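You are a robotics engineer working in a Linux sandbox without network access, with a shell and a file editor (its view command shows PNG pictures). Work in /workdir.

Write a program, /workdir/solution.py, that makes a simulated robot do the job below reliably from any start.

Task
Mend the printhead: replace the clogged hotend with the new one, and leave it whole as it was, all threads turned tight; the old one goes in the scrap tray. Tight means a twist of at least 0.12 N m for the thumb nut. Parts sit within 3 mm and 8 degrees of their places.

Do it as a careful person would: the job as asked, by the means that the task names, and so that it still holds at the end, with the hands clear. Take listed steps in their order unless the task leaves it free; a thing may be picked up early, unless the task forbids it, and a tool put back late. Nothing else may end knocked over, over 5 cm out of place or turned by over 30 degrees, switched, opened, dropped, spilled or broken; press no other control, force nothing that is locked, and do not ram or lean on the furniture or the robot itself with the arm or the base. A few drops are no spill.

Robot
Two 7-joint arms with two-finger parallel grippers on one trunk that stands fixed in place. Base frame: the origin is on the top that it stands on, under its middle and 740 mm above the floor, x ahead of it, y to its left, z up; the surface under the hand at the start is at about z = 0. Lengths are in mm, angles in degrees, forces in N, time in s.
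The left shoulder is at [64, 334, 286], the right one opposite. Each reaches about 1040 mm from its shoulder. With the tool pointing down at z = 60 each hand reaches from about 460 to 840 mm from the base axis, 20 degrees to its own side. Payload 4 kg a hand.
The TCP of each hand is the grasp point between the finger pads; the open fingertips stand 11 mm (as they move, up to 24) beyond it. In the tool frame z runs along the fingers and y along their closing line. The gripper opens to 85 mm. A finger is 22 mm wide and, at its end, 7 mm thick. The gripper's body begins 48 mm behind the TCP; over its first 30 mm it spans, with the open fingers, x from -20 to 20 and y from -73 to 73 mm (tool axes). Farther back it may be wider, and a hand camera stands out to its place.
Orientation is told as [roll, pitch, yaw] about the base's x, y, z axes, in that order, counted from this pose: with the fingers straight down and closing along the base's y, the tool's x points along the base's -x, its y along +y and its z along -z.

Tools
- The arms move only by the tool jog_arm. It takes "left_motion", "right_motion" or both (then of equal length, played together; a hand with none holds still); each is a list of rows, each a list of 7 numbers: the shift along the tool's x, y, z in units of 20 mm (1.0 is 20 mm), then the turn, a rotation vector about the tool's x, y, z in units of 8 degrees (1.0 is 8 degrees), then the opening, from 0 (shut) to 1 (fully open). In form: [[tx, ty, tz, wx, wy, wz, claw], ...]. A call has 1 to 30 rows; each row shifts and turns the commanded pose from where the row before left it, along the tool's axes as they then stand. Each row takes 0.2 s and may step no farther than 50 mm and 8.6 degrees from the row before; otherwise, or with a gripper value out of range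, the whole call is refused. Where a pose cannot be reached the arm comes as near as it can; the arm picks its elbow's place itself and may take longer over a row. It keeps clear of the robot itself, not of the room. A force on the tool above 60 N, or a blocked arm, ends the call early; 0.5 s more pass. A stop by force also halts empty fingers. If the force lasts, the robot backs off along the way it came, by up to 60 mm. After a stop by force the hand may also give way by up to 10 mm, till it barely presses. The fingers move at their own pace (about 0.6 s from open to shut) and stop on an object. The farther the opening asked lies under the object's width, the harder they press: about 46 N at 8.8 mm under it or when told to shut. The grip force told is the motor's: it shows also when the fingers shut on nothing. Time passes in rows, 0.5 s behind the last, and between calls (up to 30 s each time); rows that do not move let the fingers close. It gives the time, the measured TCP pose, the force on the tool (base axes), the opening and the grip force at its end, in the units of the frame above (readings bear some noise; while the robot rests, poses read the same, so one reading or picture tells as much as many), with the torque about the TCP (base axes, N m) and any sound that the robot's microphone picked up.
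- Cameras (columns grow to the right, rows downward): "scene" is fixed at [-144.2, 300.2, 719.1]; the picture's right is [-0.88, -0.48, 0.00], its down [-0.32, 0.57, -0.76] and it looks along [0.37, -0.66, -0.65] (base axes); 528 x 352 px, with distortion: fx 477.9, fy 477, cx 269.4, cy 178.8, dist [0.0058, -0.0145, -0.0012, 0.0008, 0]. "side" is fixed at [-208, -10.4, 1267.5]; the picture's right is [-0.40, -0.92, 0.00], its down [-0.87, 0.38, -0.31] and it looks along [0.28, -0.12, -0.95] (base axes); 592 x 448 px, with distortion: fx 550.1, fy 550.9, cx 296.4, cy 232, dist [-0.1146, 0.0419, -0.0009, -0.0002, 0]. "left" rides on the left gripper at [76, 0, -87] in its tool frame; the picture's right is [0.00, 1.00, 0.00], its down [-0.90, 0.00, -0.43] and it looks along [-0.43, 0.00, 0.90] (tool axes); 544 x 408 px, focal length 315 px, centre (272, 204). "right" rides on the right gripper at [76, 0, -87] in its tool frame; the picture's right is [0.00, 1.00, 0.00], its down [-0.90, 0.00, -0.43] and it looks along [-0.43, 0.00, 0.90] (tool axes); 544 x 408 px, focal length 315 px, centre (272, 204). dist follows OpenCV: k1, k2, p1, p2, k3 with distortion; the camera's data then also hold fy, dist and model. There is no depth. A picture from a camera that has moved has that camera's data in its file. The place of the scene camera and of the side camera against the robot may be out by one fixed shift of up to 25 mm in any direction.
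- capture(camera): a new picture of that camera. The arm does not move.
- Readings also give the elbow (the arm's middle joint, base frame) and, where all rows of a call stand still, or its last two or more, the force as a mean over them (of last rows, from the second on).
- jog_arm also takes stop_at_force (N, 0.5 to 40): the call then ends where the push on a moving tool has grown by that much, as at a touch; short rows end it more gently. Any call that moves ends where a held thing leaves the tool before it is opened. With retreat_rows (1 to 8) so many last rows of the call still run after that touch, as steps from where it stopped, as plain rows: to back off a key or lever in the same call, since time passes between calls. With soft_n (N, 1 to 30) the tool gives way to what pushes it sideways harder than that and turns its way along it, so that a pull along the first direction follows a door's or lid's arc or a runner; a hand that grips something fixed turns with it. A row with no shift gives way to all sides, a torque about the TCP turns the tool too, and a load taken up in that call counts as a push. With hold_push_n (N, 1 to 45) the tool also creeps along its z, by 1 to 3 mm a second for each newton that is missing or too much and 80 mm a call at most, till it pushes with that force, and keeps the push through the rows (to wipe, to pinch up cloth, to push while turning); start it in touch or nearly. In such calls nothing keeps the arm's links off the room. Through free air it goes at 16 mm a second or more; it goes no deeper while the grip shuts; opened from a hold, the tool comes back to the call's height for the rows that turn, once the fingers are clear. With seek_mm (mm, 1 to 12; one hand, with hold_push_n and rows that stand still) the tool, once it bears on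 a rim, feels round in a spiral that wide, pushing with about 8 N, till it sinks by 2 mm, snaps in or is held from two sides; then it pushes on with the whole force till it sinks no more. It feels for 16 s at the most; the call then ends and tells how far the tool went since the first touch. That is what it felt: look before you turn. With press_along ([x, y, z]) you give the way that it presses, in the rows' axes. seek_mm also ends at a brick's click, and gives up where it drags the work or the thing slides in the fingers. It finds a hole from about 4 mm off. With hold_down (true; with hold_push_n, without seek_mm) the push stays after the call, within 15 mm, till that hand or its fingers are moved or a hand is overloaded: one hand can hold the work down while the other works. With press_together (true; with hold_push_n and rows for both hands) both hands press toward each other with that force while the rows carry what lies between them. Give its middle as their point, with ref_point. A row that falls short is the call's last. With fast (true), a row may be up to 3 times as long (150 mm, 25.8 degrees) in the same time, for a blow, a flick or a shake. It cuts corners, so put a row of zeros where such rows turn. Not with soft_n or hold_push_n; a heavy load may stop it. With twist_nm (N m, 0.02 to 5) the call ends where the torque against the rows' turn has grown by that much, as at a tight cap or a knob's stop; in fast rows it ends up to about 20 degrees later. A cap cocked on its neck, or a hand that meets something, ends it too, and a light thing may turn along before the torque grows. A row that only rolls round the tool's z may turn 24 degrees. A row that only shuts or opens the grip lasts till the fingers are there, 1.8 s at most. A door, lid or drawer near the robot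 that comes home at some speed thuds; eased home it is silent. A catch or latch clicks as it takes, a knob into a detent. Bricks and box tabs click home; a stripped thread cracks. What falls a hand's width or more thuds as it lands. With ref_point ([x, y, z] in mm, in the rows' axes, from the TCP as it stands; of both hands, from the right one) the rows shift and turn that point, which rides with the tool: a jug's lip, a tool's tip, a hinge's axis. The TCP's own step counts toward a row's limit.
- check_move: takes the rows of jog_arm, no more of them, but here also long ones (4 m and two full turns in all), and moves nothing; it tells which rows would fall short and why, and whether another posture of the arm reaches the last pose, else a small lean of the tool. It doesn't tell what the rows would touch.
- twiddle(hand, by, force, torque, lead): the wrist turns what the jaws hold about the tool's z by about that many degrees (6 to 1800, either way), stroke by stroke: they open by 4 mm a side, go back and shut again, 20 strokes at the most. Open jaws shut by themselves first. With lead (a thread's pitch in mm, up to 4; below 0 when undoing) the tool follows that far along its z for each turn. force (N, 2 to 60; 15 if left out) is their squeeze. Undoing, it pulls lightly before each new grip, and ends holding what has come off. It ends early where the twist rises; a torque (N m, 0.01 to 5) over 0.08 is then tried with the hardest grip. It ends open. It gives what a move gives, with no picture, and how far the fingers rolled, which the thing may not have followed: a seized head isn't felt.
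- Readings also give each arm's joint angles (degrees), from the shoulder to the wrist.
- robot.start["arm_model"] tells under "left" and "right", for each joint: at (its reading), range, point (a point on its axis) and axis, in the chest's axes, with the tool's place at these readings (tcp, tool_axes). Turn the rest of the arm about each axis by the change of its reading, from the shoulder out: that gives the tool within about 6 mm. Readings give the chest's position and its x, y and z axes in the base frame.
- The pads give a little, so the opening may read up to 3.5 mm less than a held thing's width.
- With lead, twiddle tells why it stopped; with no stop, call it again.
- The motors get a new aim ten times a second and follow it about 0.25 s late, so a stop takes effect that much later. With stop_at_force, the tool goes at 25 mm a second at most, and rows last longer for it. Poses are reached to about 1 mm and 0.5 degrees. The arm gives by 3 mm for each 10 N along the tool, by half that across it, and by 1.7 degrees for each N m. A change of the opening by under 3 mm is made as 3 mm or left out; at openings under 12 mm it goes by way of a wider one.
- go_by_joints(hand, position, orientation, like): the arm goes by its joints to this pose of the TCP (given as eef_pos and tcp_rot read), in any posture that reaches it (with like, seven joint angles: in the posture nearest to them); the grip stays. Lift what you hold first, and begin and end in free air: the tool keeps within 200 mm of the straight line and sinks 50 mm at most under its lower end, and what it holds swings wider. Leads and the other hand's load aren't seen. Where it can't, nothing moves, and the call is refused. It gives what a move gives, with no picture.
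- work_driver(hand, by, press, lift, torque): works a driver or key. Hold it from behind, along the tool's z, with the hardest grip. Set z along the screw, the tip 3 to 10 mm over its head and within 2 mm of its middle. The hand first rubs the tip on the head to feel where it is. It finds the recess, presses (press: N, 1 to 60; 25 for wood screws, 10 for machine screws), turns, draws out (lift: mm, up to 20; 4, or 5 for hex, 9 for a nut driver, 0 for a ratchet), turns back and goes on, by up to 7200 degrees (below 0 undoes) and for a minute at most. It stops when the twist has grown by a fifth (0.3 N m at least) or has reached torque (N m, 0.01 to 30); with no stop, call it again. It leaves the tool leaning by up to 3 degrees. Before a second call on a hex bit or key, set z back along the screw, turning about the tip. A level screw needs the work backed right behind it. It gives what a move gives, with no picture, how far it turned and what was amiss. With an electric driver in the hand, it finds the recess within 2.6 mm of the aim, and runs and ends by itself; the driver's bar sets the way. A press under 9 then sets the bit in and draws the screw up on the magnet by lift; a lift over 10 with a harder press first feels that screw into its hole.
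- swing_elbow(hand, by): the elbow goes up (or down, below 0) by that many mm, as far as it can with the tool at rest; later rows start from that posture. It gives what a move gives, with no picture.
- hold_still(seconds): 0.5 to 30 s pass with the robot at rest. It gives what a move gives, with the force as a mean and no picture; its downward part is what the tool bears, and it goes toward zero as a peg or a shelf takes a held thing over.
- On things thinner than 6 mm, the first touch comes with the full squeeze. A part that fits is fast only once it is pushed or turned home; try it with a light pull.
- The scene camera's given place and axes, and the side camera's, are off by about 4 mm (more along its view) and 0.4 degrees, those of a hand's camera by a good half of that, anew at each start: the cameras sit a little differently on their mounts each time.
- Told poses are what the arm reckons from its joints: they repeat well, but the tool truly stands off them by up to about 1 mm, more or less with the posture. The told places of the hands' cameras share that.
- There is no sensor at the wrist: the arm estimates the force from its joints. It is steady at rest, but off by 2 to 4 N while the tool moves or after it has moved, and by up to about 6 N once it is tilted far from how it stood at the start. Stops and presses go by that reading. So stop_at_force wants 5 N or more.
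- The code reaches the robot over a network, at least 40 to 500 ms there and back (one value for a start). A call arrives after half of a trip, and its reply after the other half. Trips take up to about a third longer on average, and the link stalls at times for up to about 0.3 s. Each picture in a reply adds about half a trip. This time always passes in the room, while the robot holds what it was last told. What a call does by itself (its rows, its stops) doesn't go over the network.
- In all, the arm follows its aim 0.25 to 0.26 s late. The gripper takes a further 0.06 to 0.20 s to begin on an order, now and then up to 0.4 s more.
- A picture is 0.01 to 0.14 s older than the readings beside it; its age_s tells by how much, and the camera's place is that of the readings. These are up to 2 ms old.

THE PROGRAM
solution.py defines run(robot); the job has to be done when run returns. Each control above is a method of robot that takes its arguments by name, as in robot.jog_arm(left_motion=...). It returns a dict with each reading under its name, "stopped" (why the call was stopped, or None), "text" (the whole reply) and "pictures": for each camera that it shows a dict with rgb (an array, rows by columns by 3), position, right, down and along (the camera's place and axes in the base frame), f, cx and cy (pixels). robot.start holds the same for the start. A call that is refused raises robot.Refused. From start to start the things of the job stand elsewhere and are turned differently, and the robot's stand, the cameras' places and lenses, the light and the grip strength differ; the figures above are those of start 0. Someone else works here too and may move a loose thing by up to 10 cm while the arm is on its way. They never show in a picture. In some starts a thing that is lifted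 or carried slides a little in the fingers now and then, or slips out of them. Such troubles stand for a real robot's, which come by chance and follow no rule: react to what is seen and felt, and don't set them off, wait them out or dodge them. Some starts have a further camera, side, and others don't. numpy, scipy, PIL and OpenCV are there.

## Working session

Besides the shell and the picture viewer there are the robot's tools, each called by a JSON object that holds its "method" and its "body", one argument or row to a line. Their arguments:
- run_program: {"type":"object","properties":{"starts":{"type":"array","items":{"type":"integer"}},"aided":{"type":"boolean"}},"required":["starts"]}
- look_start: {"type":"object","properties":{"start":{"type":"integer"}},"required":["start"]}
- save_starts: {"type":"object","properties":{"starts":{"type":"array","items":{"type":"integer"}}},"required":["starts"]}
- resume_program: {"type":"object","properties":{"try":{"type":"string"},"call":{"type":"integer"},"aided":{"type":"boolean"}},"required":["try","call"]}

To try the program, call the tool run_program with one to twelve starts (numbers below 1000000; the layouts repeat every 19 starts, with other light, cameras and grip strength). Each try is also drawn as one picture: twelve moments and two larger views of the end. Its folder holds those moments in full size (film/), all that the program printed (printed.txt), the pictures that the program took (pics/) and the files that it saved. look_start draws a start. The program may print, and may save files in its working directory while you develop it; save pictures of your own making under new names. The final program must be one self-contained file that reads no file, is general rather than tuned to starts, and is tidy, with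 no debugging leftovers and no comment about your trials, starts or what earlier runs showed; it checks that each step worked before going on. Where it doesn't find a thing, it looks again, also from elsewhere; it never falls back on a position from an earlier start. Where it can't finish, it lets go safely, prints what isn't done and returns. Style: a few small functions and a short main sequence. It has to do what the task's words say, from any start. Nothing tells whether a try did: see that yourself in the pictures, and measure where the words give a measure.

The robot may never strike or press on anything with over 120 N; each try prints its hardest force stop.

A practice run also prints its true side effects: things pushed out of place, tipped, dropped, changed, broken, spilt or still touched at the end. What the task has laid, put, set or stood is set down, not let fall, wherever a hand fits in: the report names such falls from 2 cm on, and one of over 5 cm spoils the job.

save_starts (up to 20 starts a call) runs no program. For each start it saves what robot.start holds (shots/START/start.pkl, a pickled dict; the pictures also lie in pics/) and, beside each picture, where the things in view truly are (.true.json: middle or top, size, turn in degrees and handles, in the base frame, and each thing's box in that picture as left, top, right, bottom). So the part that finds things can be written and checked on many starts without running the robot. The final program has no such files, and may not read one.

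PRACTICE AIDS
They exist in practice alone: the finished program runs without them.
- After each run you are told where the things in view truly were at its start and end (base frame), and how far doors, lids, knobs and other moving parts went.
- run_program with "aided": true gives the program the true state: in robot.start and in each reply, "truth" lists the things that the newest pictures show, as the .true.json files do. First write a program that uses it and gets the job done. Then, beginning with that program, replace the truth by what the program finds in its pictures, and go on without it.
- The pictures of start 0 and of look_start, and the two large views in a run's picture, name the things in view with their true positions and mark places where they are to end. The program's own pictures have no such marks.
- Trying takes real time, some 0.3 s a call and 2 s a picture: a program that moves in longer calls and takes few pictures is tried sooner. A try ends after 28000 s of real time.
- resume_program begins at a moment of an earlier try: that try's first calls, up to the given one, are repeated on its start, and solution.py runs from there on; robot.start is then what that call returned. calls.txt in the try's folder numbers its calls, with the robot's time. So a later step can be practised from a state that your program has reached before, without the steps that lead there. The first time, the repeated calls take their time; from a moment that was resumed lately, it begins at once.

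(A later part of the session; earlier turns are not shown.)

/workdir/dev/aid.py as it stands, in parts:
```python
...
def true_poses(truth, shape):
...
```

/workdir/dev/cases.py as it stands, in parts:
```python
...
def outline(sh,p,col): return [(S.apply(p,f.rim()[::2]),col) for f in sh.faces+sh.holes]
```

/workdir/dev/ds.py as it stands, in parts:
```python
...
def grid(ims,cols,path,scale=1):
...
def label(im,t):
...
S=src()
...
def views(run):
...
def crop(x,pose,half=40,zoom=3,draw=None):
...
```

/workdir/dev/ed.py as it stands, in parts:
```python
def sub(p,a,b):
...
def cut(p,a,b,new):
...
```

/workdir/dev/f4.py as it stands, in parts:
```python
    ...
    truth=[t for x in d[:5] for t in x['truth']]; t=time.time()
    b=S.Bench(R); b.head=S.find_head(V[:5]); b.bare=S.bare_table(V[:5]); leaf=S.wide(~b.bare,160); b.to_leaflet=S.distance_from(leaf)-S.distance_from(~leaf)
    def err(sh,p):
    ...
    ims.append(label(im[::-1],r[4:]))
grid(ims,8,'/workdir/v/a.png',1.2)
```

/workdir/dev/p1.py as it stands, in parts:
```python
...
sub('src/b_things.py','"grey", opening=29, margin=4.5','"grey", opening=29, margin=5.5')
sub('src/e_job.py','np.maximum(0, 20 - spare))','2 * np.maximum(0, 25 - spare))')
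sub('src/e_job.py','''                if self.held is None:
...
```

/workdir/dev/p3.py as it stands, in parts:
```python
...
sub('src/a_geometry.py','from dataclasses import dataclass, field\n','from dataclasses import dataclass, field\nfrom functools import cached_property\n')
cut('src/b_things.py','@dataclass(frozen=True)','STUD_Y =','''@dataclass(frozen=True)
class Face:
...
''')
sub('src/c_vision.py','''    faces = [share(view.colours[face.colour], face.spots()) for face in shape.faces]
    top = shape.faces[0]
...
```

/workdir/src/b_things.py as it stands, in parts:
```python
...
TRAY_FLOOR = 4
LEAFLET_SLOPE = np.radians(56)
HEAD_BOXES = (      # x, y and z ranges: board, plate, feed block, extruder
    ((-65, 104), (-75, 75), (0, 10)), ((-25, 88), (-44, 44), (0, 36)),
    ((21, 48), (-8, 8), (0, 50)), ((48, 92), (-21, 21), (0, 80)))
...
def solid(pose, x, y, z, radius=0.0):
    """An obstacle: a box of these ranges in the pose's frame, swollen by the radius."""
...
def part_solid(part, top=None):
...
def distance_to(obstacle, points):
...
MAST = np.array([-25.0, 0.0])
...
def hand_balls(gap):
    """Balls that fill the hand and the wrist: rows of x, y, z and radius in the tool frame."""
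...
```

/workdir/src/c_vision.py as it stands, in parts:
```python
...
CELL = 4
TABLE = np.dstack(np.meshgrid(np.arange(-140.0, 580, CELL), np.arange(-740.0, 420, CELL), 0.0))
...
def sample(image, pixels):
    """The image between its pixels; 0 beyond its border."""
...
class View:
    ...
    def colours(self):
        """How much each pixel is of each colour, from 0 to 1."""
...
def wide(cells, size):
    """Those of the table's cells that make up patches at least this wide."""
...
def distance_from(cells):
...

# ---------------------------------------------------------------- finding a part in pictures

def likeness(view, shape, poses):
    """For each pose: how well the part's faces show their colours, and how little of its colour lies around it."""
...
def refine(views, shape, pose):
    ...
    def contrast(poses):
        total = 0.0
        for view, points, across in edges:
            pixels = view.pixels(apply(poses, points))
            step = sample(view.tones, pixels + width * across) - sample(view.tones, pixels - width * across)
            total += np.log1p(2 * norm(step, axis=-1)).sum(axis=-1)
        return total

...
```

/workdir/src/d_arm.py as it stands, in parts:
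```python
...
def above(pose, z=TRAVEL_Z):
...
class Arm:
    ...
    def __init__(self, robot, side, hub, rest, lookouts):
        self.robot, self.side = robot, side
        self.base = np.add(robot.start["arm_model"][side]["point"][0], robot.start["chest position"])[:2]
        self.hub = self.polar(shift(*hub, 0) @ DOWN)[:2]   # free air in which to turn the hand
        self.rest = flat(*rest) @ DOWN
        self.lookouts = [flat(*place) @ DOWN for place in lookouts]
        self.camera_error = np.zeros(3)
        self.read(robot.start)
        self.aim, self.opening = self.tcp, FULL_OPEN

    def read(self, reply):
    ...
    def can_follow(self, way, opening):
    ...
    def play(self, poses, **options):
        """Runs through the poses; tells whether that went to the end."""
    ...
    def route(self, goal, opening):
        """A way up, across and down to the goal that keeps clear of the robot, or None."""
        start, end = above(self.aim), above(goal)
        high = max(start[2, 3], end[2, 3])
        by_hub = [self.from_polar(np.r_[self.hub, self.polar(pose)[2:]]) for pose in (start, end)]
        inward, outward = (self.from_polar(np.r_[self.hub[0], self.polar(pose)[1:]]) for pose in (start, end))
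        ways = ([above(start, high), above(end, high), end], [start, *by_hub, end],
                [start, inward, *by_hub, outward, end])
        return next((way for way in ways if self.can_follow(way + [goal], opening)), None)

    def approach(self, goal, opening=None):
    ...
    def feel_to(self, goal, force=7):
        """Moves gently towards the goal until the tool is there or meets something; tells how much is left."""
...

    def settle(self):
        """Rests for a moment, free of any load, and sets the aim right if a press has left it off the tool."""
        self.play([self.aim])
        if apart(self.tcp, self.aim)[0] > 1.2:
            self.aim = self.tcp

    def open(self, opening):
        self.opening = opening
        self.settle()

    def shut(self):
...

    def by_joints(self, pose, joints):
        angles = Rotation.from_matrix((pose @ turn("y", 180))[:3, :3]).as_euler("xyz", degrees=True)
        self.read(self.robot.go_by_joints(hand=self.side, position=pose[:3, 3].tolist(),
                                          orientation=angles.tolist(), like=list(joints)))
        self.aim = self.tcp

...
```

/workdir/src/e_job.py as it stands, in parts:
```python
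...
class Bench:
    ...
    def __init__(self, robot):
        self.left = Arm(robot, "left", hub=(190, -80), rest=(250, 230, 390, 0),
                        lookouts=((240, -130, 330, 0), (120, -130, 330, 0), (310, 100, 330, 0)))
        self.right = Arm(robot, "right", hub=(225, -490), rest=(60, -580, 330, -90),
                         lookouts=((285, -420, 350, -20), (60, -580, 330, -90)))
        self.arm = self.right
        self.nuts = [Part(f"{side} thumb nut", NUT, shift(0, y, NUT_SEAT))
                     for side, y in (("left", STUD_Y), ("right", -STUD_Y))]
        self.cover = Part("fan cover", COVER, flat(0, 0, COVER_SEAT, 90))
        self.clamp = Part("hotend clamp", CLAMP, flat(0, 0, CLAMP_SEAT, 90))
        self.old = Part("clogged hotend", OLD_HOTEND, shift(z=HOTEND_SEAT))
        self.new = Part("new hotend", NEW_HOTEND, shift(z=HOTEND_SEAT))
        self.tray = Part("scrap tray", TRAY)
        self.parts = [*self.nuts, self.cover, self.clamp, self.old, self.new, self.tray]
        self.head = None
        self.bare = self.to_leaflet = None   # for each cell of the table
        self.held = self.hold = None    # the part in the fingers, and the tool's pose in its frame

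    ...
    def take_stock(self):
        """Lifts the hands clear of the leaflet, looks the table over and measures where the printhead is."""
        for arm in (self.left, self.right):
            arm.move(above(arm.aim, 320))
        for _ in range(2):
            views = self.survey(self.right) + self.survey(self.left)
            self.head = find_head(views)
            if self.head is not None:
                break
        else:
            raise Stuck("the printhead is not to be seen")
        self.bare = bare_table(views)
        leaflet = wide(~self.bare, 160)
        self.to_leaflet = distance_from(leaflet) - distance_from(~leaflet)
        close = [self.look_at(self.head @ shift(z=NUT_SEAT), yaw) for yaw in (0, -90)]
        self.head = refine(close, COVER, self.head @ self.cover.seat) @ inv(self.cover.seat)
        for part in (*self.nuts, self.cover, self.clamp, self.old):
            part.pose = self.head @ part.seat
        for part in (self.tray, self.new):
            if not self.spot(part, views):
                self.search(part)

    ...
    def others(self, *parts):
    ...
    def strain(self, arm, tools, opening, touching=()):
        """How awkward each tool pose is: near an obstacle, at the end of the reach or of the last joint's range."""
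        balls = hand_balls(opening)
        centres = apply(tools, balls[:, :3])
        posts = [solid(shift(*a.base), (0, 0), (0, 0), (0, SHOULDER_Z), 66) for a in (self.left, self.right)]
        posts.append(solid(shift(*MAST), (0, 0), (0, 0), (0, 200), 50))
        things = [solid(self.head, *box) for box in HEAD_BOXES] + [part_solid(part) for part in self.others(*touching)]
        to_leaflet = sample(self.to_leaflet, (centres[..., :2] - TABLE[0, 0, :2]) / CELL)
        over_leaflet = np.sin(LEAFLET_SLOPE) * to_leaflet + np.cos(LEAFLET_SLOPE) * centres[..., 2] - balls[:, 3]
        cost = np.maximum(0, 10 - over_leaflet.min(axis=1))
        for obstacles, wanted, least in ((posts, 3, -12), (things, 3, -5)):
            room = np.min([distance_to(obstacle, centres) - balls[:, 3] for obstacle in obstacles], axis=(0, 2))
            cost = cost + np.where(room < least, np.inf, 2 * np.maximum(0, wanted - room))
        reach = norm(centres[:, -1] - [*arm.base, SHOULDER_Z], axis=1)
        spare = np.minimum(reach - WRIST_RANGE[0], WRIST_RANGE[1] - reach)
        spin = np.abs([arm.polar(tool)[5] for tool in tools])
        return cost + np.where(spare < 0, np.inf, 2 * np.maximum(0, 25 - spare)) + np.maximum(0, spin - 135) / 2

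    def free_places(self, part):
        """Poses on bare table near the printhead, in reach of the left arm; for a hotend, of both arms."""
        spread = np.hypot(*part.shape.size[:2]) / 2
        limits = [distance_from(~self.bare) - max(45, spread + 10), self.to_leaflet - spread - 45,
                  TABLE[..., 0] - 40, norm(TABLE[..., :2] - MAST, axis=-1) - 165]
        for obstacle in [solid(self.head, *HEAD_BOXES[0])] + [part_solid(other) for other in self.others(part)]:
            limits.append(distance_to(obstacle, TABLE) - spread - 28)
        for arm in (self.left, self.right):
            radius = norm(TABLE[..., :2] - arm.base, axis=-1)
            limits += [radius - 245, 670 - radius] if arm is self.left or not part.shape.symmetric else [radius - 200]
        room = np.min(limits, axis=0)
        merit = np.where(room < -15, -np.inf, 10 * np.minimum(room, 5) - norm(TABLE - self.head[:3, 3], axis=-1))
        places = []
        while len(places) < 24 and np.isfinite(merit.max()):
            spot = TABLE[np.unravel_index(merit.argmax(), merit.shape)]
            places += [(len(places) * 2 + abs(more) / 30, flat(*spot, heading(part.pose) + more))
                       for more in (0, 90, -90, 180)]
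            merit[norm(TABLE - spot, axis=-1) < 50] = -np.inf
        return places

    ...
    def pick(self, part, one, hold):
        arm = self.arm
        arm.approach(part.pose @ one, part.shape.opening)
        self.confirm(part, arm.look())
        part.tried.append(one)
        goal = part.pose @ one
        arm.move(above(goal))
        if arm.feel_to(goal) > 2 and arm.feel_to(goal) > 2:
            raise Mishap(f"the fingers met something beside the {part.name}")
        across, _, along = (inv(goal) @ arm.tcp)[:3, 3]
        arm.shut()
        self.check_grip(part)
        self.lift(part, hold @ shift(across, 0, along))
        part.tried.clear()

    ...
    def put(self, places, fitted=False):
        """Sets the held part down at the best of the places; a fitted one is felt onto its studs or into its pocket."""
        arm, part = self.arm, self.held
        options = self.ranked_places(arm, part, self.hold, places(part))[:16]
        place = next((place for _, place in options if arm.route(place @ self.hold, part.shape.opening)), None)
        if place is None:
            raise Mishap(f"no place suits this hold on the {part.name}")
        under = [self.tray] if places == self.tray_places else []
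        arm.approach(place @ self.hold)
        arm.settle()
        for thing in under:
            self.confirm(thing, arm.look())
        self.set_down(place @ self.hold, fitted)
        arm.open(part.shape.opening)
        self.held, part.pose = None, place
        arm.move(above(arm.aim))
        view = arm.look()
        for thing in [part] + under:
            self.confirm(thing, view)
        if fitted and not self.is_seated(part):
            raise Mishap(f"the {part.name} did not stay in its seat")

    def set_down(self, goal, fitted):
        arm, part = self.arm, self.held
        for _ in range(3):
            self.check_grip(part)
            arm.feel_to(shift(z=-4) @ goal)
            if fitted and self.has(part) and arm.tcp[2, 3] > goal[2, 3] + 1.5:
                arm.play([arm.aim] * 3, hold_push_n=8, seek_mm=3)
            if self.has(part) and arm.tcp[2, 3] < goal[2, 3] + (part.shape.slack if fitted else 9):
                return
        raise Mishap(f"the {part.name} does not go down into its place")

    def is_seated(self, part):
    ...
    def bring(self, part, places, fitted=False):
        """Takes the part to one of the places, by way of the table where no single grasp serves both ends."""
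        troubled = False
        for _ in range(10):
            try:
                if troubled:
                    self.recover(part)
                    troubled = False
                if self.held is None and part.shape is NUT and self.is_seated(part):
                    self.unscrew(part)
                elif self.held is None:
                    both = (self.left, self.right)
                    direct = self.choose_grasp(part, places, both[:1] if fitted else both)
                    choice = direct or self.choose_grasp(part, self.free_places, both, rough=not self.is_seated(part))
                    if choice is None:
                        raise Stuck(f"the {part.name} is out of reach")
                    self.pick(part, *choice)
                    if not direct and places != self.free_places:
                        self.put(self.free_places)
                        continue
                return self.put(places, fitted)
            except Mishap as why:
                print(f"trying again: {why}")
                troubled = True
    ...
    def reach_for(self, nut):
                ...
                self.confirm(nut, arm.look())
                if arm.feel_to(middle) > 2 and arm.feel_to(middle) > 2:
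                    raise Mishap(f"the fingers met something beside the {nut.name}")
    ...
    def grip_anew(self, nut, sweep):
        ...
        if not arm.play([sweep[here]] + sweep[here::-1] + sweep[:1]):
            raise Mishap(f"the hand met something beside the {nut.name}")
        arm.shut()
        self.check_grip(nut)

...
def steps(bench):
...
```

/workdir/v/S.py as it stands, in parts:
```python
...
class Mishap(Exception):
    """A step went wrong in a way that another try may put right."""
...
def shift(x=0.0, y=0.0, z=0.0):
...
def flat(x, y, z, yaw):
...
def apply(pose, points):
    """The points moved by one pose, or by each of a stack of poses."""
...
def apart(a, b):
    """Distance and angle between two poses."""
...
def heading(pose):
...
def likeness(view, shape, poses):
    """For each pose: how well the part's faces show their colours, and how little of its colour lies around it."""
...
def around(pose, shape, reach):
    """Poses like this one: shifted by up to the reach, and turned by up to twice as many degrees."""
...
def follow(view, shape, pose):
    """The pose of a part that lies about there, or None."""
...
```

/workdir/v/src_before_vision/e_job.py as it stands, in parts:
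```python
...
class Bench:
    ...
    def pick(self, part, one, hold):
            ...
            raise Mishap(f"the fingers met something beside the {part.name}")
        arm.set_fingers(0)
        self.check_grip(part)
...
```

View /workdir/v/a.png

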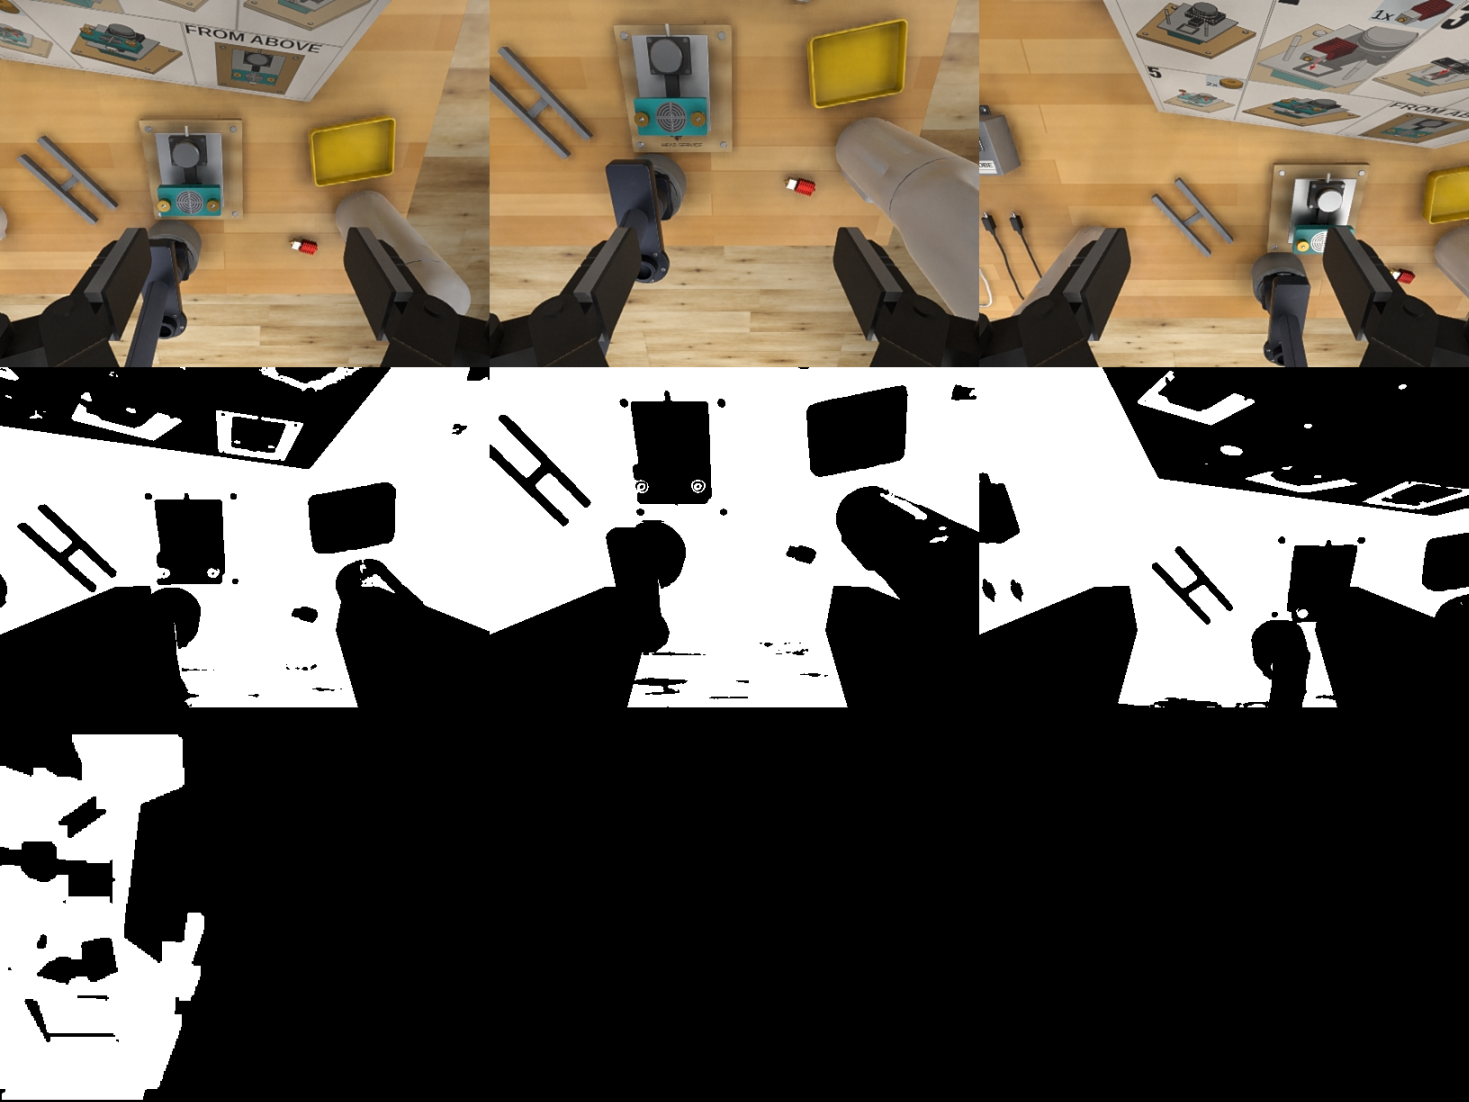

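```bash
cd /workdir/dev && cat > f6.py <<'E'
from ds import *
r=sys.argv[1]; d=views(r)
grid([label(d[int(n)-1]['picture']['rgb'],n) for n in sys.argv[2:]],3,'/workdir/v/a.png')
E
grep -n -A45 "> put free_places" /workdir/runs/015_start72/log.txt | sed -n '/ 36[0-9]\.[0-9]/,/ 39[0-9]\.[0-9]/p' | cut -c1-220 | head -36; python f6.py 015_start72 13 14 15 16 19 20
```

```text
269- 360.0      jog l 1 {'stop_at_force': 8} [119.5, -52.6, 124.9] [-0.1, -8.0, 90.7] g 46.0 43.1 F [-1.8, 0.6, -0.6] T -0.28 q [50, 38, -48, 104, 31, 60, -23]  
270: 360.0 > put free_places  
271- 362.3      jog l 7  [207.4, 115.3, 124.8] [0.1, -7.8, 90.7] g 46.0 42.7 F [0.6, 0.4, 0.3] T -0.05 q [18, 25, -53, 127, 31, 48, -4]  
272- 363.1      jog l 1  [207.5, 115.5, 124.7] [0.2, -7.9, 90.7] g 46.0 43.2 F [0.5, 0.7, 0.0] T -0.04 q [18, 25, -53, 127, 31, 48, -4]  
273- 363.1 > set_down (208.1 116.5 24.6 y-89.1 t8)  
274- 367.7      jog l 19 {'stop_at_force': 8} [207.4, 116.8, 35.9] [-0.2, -8.3, 90.8] g 46.0 42.9 F [-1.6, 1.0, 0.6] T -0.01 q [33, 37, -36, 133, 49, 33, -21] stopped in row 19 (left hand): the force on the tool changed 
275- 368.8      jog l 1 {'stop_at_force': 8} [208.2, 117.1, 36.3] [-0.2, -8.2, 90.8] g 46.0 42.9 F [-1.6, 0.6, -0.6] T -0.11 q [33, 37, -36, 133, 49, 33, -21] stopped in row 1 (left hand): the force on the tool changed b
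276- 369.9      jog l 1 {'stop_at_force': 8} [207.9, 117.1, 36.1] [0.0, -8.3, 91.1] g 46.0 42.8 F [-0.8, 0.4, -0.4] T -0.16 q [32, 37, -36, 133, 49, 33, -21] stopped in row 1 (left hand): the force on the tool changed by
277- 369.9 < set_down !! the fan cover does not go down into its place | new[-2, -231, 7]/163/0 clamp[120, -50, 53]/-89/0 cover[208, 120, 17]/-89/1 nut[145, 72, 6]/-82/0 nut[191, -172, 6]/83/0 clo[108, -50, 43]/-90/0 tra
278- 369.9 < put !! the fan cover does not go down into its place | new[-2, -231, 7]/163/0 clamp[120, -50, 53]/-89/0 cover[208, 120, 17]/-89/1 nut[145, 72, 6]/-82/0 nut[191, -172, 6]/83/0 clo[108, -50, 43]/-90/0 tray[176
279- 369.9 > recover fan cover 
280- 369.9 > back_off 
281- 371.1      jog l 3  [207.5, 117.8, 124.1] [-0.1, -8.1, 91.1] g 46.0 42.2 F [-0.6, 1.8, -0.8] T -0.07 q [19, 25, -52, 128, 30, 48, -4]  
282: 371.1 > put free_places 
283- 372.1      jog l 1  [207.6, 117.4, 125.5] [-0.4, -7.7, 91.1] g 46.0 42.7 F [-1.1, 1.7, -0.5] T -0.11 q [19, 24, -52, 128, 30, 47, -4]  
284- 373.0      jog l 1  [207.4, 117.3, 125.3] [-0.4, -7.7, 91.1] g 46.0 42.9 F [-1.2, 1.7, -0.5] T -0.1 q [19, 24, -52, 128, 30, 47, -4]  
285- 373.0 > set_down (208.1 116.5 24.6 y-89.1 t8)  
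286- 377.4      jog l 19 {'stop_at_force': 8} [208.1, 115.6, 32.7] [-0.4, -7.7, 91.1] g 46.0 42.4 F [-1.4, 2.5, 0.7] T -0.06 q [34, 37, -34, 133, 49, 31, -22]  
287- 379.2      jog l 6 {'stop_at_force': 7} [208.6, 115.5, 24.6] [-0.3, -7.7, 91.1] g 46.0 42.2 F [-0.8, 2.3, -0.7] T -0.04 q [34, 38, -34, 133, 52, 30, -24] stopped in row 6 (left hand): the force on the tool changed b
288- 380.4      jog l 1  [208.6, 115.5, 24.6] [-0.3, -7.7, 91.1] g 57.7 0.1 F [-1.0, 2.2, -0.3] T -0.05 q [34, 38, -34, 133, 52, 30, -24]  
289- 381.6      jog l 3  [207.9, 116.1, 125.7] [-0.5, -7.5, 91.1] g 57.7 0.1 F [0.1, 0.4, 0.3] T -0.09 q [19, 24, -52, 128, 30, 47, -4]  
290- 382.4      jog l 1  [207.7, 115.9, 125.2] [-0.3, -7.7, 91.1] g 57.7 0.1 F [-0.1, 0.4, 0.2] T -0.09 q [19, 24, -52, 128, 30, 47, -4]  
291- 382.4    pic 13 new[-2, -231, 7]/163/0 clamp[120, -50, 53]/-89/0 cover[209, 118, 6]/-89/0 nut[145, 72, 6]/-82/0 nut[191, -172, 6]/83/0 clo[108, -50, 43]/-90/0 tray[176, -289, 11]/-79/0
292- 382.4   confirm fan cover (208.6 118.6 0.0 y91.3 t0) moved 1.5 like 1.00 err [-0.7 -0.4  0. ] 0.3
293- 382.4 > search fan cover 
294- 386.3      jog l 13  [217.8, 118.9, 190.5] [-0.1, 0.0, -180.0] g 60.8 0.0 F [-0.1, 2.7, 1.7] T -0.12 q [13, 6, -42, 126, 5, 49, -59]  
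295- 387.1      jog l 1  [217.8, 118.6, 190.3] [-0.2, -0.1, 179.7] g 60.8 0.1 F [-0.2, 2.2, 1.5] T -0.12 q [13, 6, -42, 126, 5, 49, -59]  
296- 387.1    pic 14 new[-2, -231, 7]/163/0 clamp[120, -50, 53]/-89/0 cover[209, 118, 6]/-89/0 nut[145, 72, 6]/-82/0 nut[191, -172, 6]/83/0 clo[108, -50, 43]/-90/0 tray[176, -289, 11]/-79/0
297- 390.4      jog l 11  [208.1, 108.0, 190.8] [-0.1, -0.2, 89.7] g 60.8 0.0 F [-1.9, 1.6, 1.0] T -0.13 q [2, 10, -59, 125, 11, 50, 20]  
```

View /workdir/v/a.png

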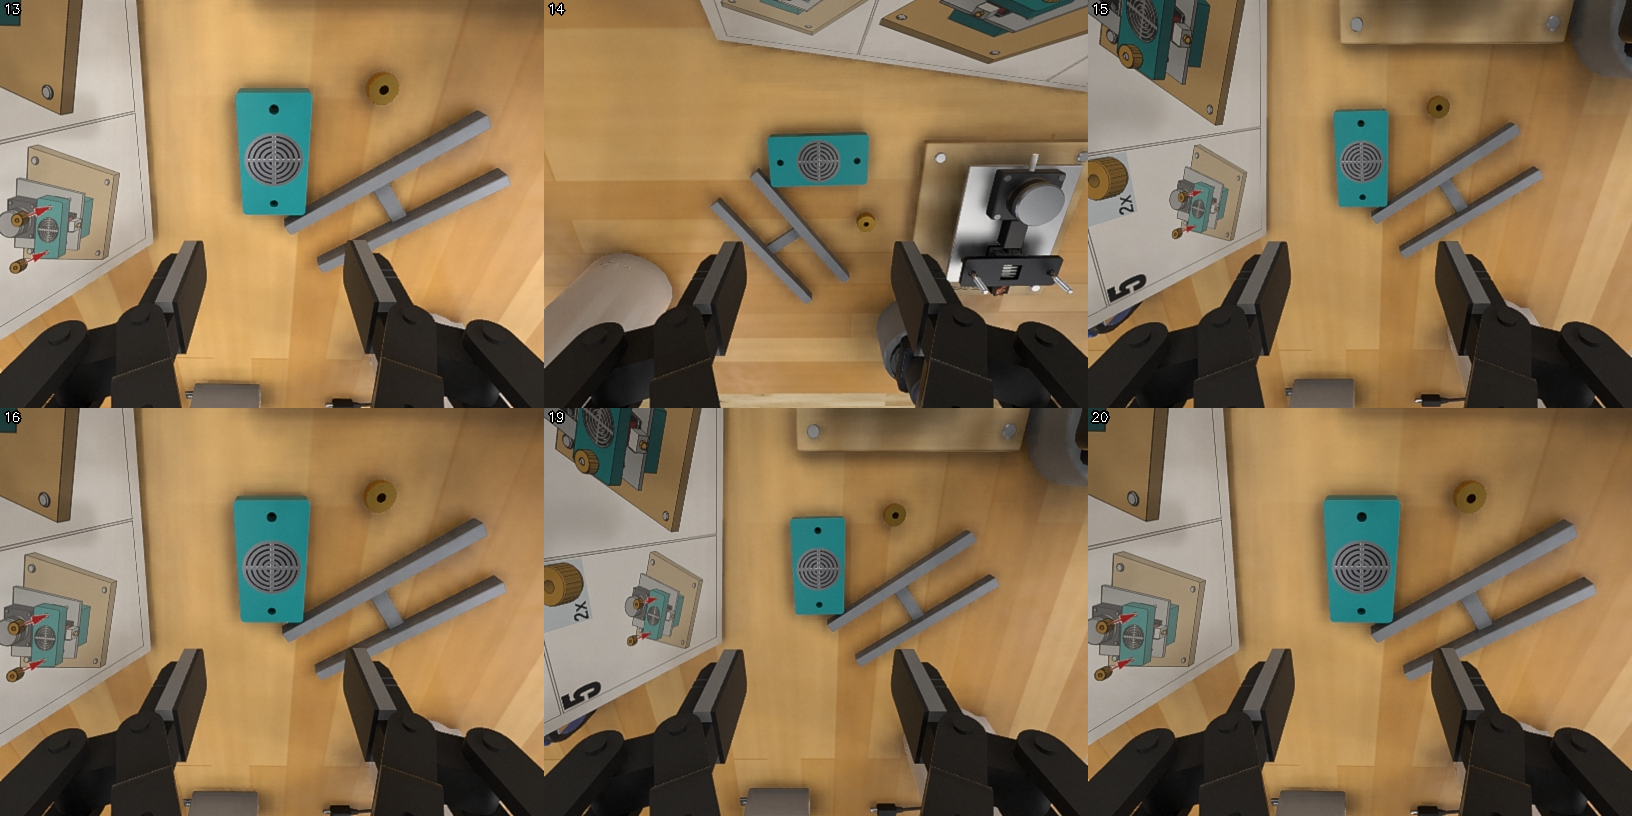

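```bash
cd /workdir/dev && python - <<'E'
from ds import *
d=views('015_start72')
print([(x['n'],t['centre'][:2],t['yaw']) for x in d for t in x['truth'] if t['name']=='leaflet'])
E
L=/workdir/runs/015_start72/log.txt; grep -n -B12 -A3 "met something beside the new" $L | cut -c1-230 | head -16; grep -n -A14 "572.3   confirm" $L | cut -c1-230; grep -n "598.4" $L | cut -c1-100
```

```text
[(1, [373.0, -25.0], -98.0), (2, [373.0, -25.0], -98.0), (3, [373.0, -25.0], -98.0), (4, [373.0, -25.0], -98.0), (5, [373.0, -25.0], -98.0), (6, [373.0, -25.0], -98.0), (7, [373.0, -25.0], -98.0), (8, [373.0, -25.0], -98.0), (9, [373.0, -25.0], -98.0), (10, [373.0, -25.0], -98.0), (11, [373.0, -25.0], -98.0), (12, [373.0, -25.0], -98.0), (13, [373.0, -25.0], -98.0), (14, [373.0, -25.0], -98.0), (15, [373.0, -25.0], -98.0), (16, [373.0, -25.0], -98.0), (17, [373.0, -25.0], -98.0), (18, [373.0, -25.0], -98.0), (19, [373.0, -25.0], -98.0), (20, [373.0, -25.0], -98.0), (21, [373.0, -25.0], -98.0), (22, [373.0, -25.0], -98.0), (23, [374.0, -25.0], -98.0), (24, [374.0, -25.0], -98.0), (25, [374.0, -25.0], -98.0), (26, [374.0, -25.0], -98.0), (27, [374.0, -25.0], -98.0), (28, [374.0, -25.0], -98.0), (30, [374.0, -25.0], -98.0), (31, [374.0, -25.0], -98.0), (32, [374.0, -25.0], -98.0), (33, [375.0, -25.0], -99.0), (34, [375.0, -25.0], -99.0), (35, [375.0, -25.0], -99.0), (36, [375.0, -25.0], -99.0), (37, [375.0, -25.0], -99.0), (38, [375.0, -25.0], -99.0), (39, [375.0, -25.0], -99.0), (40, [375.0, -25.0], -99.0), (41, [375.0, -25.0], -99.0), (42, [375.0, -25.0], -99.0), (43, [375.0, -25.0], -99.0)]
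423- 528.0     chk (row 4: the arm would meet the other arm; short by 6.0 mm and 3.0 degrees; another posture
424- 528.0     chk (row 14: the arm would meet the other arm; short by 44.0 mm and 4.0 degrees; another postu
425- 536.2      jog l 30  [5.5, -153.9, 125.5] [0.3, 15.0, 72.9] g 28.9 0.0 F [-0.9, 0.8, 2.3] T -0.03 q [65, 35, -42, 108, 38, 33, -22]  
426- 537.4      jog l 3  [-2.9, -231.9, 125.1] [0.4, 15.0, 73.0] g 28.9 0.1 F [-1.8, 1.3, 2.2] T 0.09 q [69, 43, -41, 93, 37, 41, -18]  
427- 538.2      jog l 1  [-2.8, -231.6, 125.6] [0.3, 15.2, 73.0] g 28.9 0.0 F [-1.4, 1.2, 2.3] T 0.06 q [69, 43, -41, 93, 38, 41, -18]  
428- 538.2    pic 27 new[-2, -231, 7]/163/0 clamp[314, 304, 3]/1/0 cover[208, 119, 12]/-89/8 nut[145, 72, 6]/-82/0 nut[191, -172, 6]/83/0 clo[175, -289, 11]/-79/0 tray[176, -289, 11]/-79/0
429- 538.2   confirm new hotend (-5.2 -241.3 0.0 y-106.7 t0) moved 1.2 like 0.98 err [-1.3 -0.1  0. ] 0.3
430- 539.3      jog l 1  [-3.0, -232.0, 125.8] [0.3, 15.2, 73.0] g 28.9 0.2 F [-1.6, 1.4, 2.3] T 0.08 q [69, 43, -41, 93, 38, 41, -18]  
431- 543.3      jog l 17 {'stop_at_force': 8} [-3.4, -231.9, 43.9] [0.3, 15.1, 73.0] g 28.9 0.0 F [-0.6, 2.4, 0.4] T 0.13 q [73, 49, -34, 96, 45, 31, -24]  
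432- 545.1      jog l 6 {'stop_at_force': 7} [-3.1, -232.0, 32.8] [0.3, 15.1, 73.0] g 28.9 0.0 F [-1.4, 1.5, 1.0] T 0.08 q [74, 50, -32, 97, 46, 29, -25]  
433- 546.0      jog l 1 {'stop_at_force': 8} [-3.2, -232.1, 33.0] [0.3, 15.2, 73.0] g 28.9 0.1 F [-1.3, 1.5, 1.1] T 0.08 q [74, 50, -32, 97, 46, 29, -25]  
434- 546.8      jog l 1 {'stop_at_force': 7} [-3.1, -232.1, 33.1] [0.3, 15.2, 73.0] g 28.9 0.0 F [-1.4, 1.2, 1.1] T 0.08 q [74, 50, -32, 97, 46, 29, -25]  
435: 546.8 < pick !! the fingers met something beside the new hotend | new[-2, -231, 7]/163/0 clamp[314, 304, 3]/1/0 cover[208, 119, 12]/-89/8 nut[145, 72, 6]/-82/0 nut[191, -172, 6]/83/0 clo[175, -289, 11]/-79/0 tray[176, -289, 1
436- 546.8 > recover new hotend 
437- 546.8 > back_off 
438- 548.0      jog l 3  [-3.0, -232.3, 123.6] [0.3, 15.2, 73.0] g 28.9 0.0 F [-1.5, 0.7, 2.7] T 0.07 q [69, 43, -41, 93, 38, 41, -18]  
469: 572.3   confirm new hotend (-5.6 -241.3 0.0 y-106.7 t0) moved 0.2 like 0.97 err [-1.1 -0.4  0. ] 0.3
470- 573.4      jog l 1  [-2.9, -234.8, 125.6] [-0.1, 22.0, 73.2] g 28.9 0.1 F [1.5, 1.1, 1.8] T -0.07 q [83, 34, -15, 101, 10, 23, 4]  
471- 577.5      jog l 17 {'stop_at_force': 8} [-2.8, -234.9, 44.5] [-0.1, 21.9, 73.2] g 28.9 0.1 F [0.0, 0.7, 1.6] T 0.08 q [86, 43, -11, 104, 12, 11, 2]  
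472- 579.3      jog l 6 {'stop_at_force': 7} [-2.8, -235.4, 32.2] [-0.1, 21.9, 73.2] g 28.9 0.0 F [0.8, 1.7, 2.7] T 0.13 q [86, 44, -10, 104, 12, 10, 2]  
473- 580.3      jog l 1  [-2.7, -235.6, 32.6] [-0.1, 21.9, 73.2] g 22.1 42.7 F [1.2, 1.6, 3.0] T 0.12 q [86, 44, -10, 104, 12, 10, 2]  
474- 584.7      jog l 19 {'stop_at_force': 9} [-2.9, -234.1, 126.8] [-0.1, 22.0, 73.2] g 22.1 42.9 F [0.2, 2.4, 0.2] T 0.0 q [83, 34, -15, 101, 10, 23, 3]  
475- 585.5      jog l 1 {'stop_at_force': 8} [-2.9, -234.1, 126.6] [-0.1, 21.9, 73.2] g 22.1 42.6 F [0.1, 2.3, 0.3] T 0.01 q [83, 34, -15, 101, 10, 23, 3]  
476- 585.5 > put seat_places  
477- 589.3      jog l 14  [114.5, -49.9, 126.1] [0.1, 22.1, 179.9] g 22.1 42.9 F [0.6, 1.4, 1.5] T -0.09 q [128, 31, 41, 116, 2, 40, -93]  
478- 590.1      jog l 1  [114.7, -50.1, 125.8] [0.1, 22.1, 179.9] g 22.1 42.9 F [0.0, 1.8, 1.2] T -0.12 q [128, 31, 41, 116, 2, 39, -93]  
479- 590.1 > set_down (113.5 -50.1 68.2 y0.1 t22)  
480- 593.1      jog l 10 {'stop_at_force': 8} [113.0, -50.1, 75.4] [0.1, 22.1, -179.5] g 22.1 43.3 F [-2.0, 0.8, 0.3] T 0.1 q [122, 36, 32, 118, 6, 32, -101]  
481- 595.0      jog l 6 {'stop_at_force': 7} [112.5, -49.9, 68.5] [0.1, 22.0, -179.5] g 22.1 43.2 F [-1.9, 1.0, 0.3] T 0.07 q [119, 36, 28, 118, 10, 31, -105] stopped in row 6 (left hand): the force on the tool changed by as much 
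482- 596.6      jog l 1  [112.6, -49.9, 68.4] [0.1, 22.1, -179.5] g 28.9 0.2 F [-1.7, 1.1, 0.0] T 0.07 q [119, 36, 28, 118, 10, 31, -105]  
483- 597.6      jog l 2  [113.1, -50.3, 125.3] [0.2, 22.0, -179.6] g 28.9 0.0 F [-1.1, 1.5, 1.4] T -0.11 q [120, 28, 29, 115, 12, 40, -103]  
484: 598.4      jog l 1  [113.3, -50.0, 124.6] [0.1, 22.1, -179.5] g 28.9 0.1 F [-1.2, 1.5, 1.4] T -
485: 598.4    pic 31 new[108, -50, 43]/-89/0 clamp[314, 304, 3]/1/0 cover[208, 119, 12]/-89/8 nut[14
486: 598.4   confirm new hotend (119.0 -52.3 36.0 y-4.3 t0) moved 2.4 like 0.95 err [-1.1 -2.5  0. ]
487: 598.4 > bring hotend clamp seat_places {'fitted': True}
488: 598.4 > pick hotend clamp (-2.7 0.0 25.8 y180.0 t8) (-2.7 0.0 25.8 y180.0 t8) 
```

```bash
cd /workdir/dev && python - <<'E'
from cases import *
ims=[]
x=[x for x in D if x['run']=='015_start72' and x['n']==31][0]; sh=S.NEW_HOTEND; v=x['view']
p=true_poses(x['truth'],sh)[0][0]; q=S.follow(v,sh,x['poses']['new hotend'])
poses=S.around(x['poses']['new hotend'],sh,8); sc=S.likeness(v,sh,poses); t=poses[sc>sc.max()-.03].mean(0); t=S.flat(*t[:3,3],S.heading(t))
ims=[crop(x,p,60,4,[]),crop(x,p,60,4,outline(sh,p,(0,255,0))+outline(sh,q,(255,0,255))),crop(x,p,60,4,outline(sh,t,(0,255,255)))]
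grid(ims,3,'/workdir/v/a.png')
E
```

```text
(no output)
```

View /workdir/v/a.png

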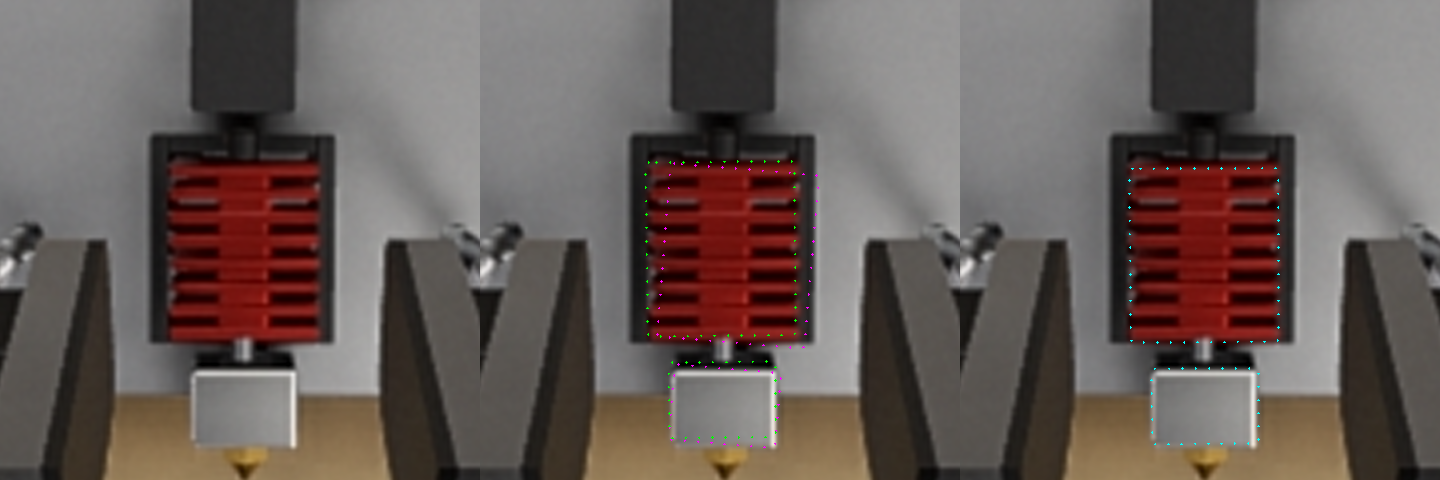

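```bash
cd /workdir && python - <<'E'
import sys; sys.path.insert(0,'dev')
from ed import *
V='src/c_vision.py'; J='src/e_job.py'; A='src/d_arm.py'
sub(V,'''            step = sample(view.tones, pixels + width * across) - sample(view.tones, pixels - width * across)
            total += np.log1p(2 * norm(step, axis=-1)).sum(axis=-1)
''','''            tone, colour = (sample(image, pixels + width * across) - sample(image, pixels - width * across)
                            for image in (view.tones, view.colours[shape.faces[0].colour]))
            total += (np.log1p(2 * norm(tone, axis=-1)) + abs(colour)).sum(axis=-1)
''')
sub(V,'''

# ---------------------------------------------------------------- finding a part''','''

class Leaflet:
    """The tall card that leans back behind the work. What the pictures do not show is taken for part of it."""

    def __init__(self, bare):
        cells = wide(~bare, 160)
        self.distance = distance_from(cells) - distance_from(~cells)

    def rise(self, tools, opening, margin):
        """How far each tool pose has to rise for the hand to pass it by the margin."""
        balls = hand_balls(opening)
        centres, radii = apply(tools, balls[:, :3]), balls[:, 3] + margin
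        distance = sample(self.distance, (centres[..., :2] - TABLE[0, 0, :2]) / CELL)
        needed = np.minimum(radii / np.cos(LEAFLET_SLOPE) - distance * np.tan(LEAFLET_SLOPE), LEAFLET_TOP + radii)
        return np.maximum(needed - centres[..., 2], 0).max(axis=1)


# ---------------------------------------------------------------- finding a part''')
sub('src/b_things.py','LEAFLET_SLOPE = np.radians(56)\n','LEAFLET_SLOPE, LEAFLET_TOP = np.radians(63), 265\n')
sub(A,'        self.camera_error = np.zeros(3)\n','        self.camera_error, self.leaflet = np.zeros(3), None\n')
sub(A,'''        return next((way for way in ways if self.can_follow(way + [goal], opening)), None)
''','''        for way in ways:
            passing = np.array([above(pose) for pose in self.steps(way)])
            rise = self.leaflet.rise(passing, opening, margin=30).max() if self.leaflet else 0
            way = [shift(z=rise) @ pose for pose in way] + [end]
            if self.can_follow(way + [goal], opening):
                return way
        return None
''')
sub(A,'keeps clear of the robot, or None','keeps clear of the robot and the leaflet, or None')
cut(A,'    def settle(self):','    def by_joints','''    def come_down(self, goal):
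        """Feels its way to a grasp; tells whether it got there."""
        for _ in range(3):
            if self.feel_to(goal) < 1.6:
                return True
            self.aim = self.tcp
        return apart(self.tcp, goal)[0] < 2.5

    def trim(self):
        """After a move through free air: takes out what presses have left between the aim and the tool."""
        if apart(self.tcp, self.aim)[0] > 1.4:
            aim, self.aim = self.aim, self.tcp
            self.play(self.steps([aim]))

    def set_fingers(self, opening):
        self.opening = opening
        self.play([self.aim])

''')
sub(A,'        self.settle()\n','        self.trim()\n        self.play([self.aim])\n')
s=open(J).read()
s=s.replace('arm.shut()','arm.set_fingers(0)').replace('arm.open(','arm.set_fingers(').replace('arm.settle()','arm.trim()')
s=s.replace('if arm.feel_to(goal) > 2 and arm.feel_to(goal) > 2:','if not arm.come_down(goal):').replace('if arm.feel_to(middle) > 2 and arm.feel_to(middle) > 2:','if not arm.come_down(middle):')
open(J,'w').write(s)
sub(J,'''            raise Mishap(f"the hand met something beside the {nut.name}")
''','''            raise Mishap(f"the hand met something beside the {nut.name}")
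        arm.trim()
''')
sub(J,'''        self.head = None
        self.bare = self.to_leaflet = None   # for each cell of the table
''','''        self.head = self.bare = self.leaflet = None
''')
sub(J,'''        leaflet = wide(~self.bare, 160)
        self.to_leaflet = distance_from(leaflet) - distance_from(~leaflet)
''','''        self.leaflet = self.left.leaflet = self.right.leaflet = Leaflet(self.bare)
''')
cut(J,'        to_leaflet = sample(','        for obstacles, wanted','        cost = self.leaflet.rise(tools, opening, margin=10) / 2\n')
cut(J,'        limits = [distance_from','        places = []','''        limits = [distance_from(~self.bare) - max(32, spread + 6), self.leaflet.distance - spread - 30,
                  TABLE[..., 0] - 25, norm(TABLE[..., :2] - MAST, axis=-1) - 150]
        for obstacle in [solid(self.head, *HEAD_BOXES[0])] + [part_solid(other) for other in self.others(part)]:
            limits.append(distance_to(obstacle, TABLE) - spread - 14)
        for arm in (self.left, self.right):
            radius = norm(TABLE[..., :2] - arm.base, axis=-1)
            limits += [radius - 232, 680 - radius] if arm is self.left or not part.shape.symmetric else [radius - 185]
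        room = np.min(limits, axis=0)
        merit = np.where(room < 0, -np.inf, 10 * np.minimum(room, 18) - norm(TABLE - self.head[:3, 3], axis=-1))
''')
sub(J,'''                return
        raise Mishap(f"the {part.name} does not go down''','''                return
        self.bare &= norm(TABLE[..., :2] - goal[:2, 3], axis=-1) > 20
        raise Mishap(f"the {part.name} does not go down''')
sub(J,'''                    troubled = False
''','''                    troubled = False
                    if places == self.free_places and part.pose[2, 3] < 1:
                        return
''')
sub('dev/f4.py',"leaf=S.wide(~b.bare,160); b.to_leaflet=S.distance_from(leaf)-S.distance_from(~leaf)","b.leaflet=S.Leaflet(b.bare); leaf=b.leaflet.distance<0")
sub('dev/f4.py',"grid(ims,8,'/workdir/v/a.png',1.2)","grid(ims,10,'/workdir/v/a.png')")
E
cd dev; python f1.py | cut -c1-500;  python f4.py | grep places | tr '\n' ' '
```

```text
left thumb nut 120 t 0.04 mean [ 0.06  0.26  0.    0.95 41.63] sd [ 0.79  0.85  0.    0.07 33.45] minlike [0.53 0.89 0.98]
    7 [('57/7', [1.8, -0.9, 0.0, 0.9, 67.0]), ('42/26', [-0.4, 3.0, 0.0, 1.0, 0.0]), ('4/8', [-1.2, 2.0, 0.0, 1.0, 67.0]), ('17/7', [1.6, -1.2, 0.0, 0.8, 67.0]), ('42/43', [-0.5, 2.6, 0.0, 1.0, 72.0]), ('42/13', [0.8, 1.9, 0.0, 1.0, 0.0]), ('42/42', [1.6, 2.0, 0.0, 1.0, 72.0])]
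fan cover 120 t 0.20 mean [-0.3   0.1  -0.04  0.86 46.75] sd [ 0.9   0.55  0.29  0.08 19.64] minlike [0.72 0.79 0.83]
    1 [('72/21', [-7.8, 0.1, 0.1, 0.9, 0.0])]
hotend clamp 69 t 0.17 mean [-0.16  0.08  0.06  0.86 24.64] sd [ 0.59  0.49  0.36  0.07 25.  ] minlike [0.69 0.78 0.86]
    0 []
clogged hotend 55 t 0.13 mean [-0.02  0.05 -0.12  0.84 24.22] sd [ 0.8   0.58  0.5   0.08 15.6 ] minlike [0.62 0.75 0.84]
    0 []
new hotend 47 t 0.13 mean [-0.56  0.09  0.01  0.99 12.26] sd [ 0.89  0.7   0.38  0.01 17.06] minlike [0.93 0.98 1.  ]
    5 [('55/29', [-1.9, 0.8, 0.1, 1.0, 0.0]), ('61/19', [-0.8, 2.0, 0.3, 1.0, 0.0]), ('41/23', [-2.2, 0.5, 0.6, 1.0, 0.0]), ('50/26', [-2.1, 0.2, -0.0, 1.0, 0.0]), ('57/20', [-2.0, -0.6, -0.2, 1.0, 36.0])]
scrap tray 17 t 0.22 mean [-0.08  0.17  0.02  0.91  0.  ] sd [0.63 1.16 0.53 0.04 0.  ] minlike [0.75 0.9  0.92]
    1 [('42/22', [-0.4, 3.7, -0.3, 0.9, 0.0])]
   places [6, 6, 2, 2, 4, 4]    places [6, 6, 6, 6, 6, 6]    places [6, 6, 3, 4, 6, 6]    places [6, 6, 6, 6, 6, 6]    places [6, 6, 2, 2, 4, 4]    places [6, 6, 3, 2, 3, 3]    places [6, 6, 6, 6, 6, 6]    places [6, 6, 2, 3, 6, 6]    places [6, 6, 3, 4, 6, 6]    places [6, 6, 6, 6, 6, 6]    places [6, 6, 2, 1, 5, 5]    places [6, 6, 6, 5, 6, 6]    places [6, 6, 6, 6, 6, 6]    places [6, 6, 3, 3, 6, 6]    places [6, 6, 1, 1, 2, 2]    places [6, 6, 6, 6, 6, 6]    places [6, 6, 6, 6, 6, 6]    places [6, 6, 6, 6, 6, 6]    places [6, 6, 3, 5, 4, 4] 
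```

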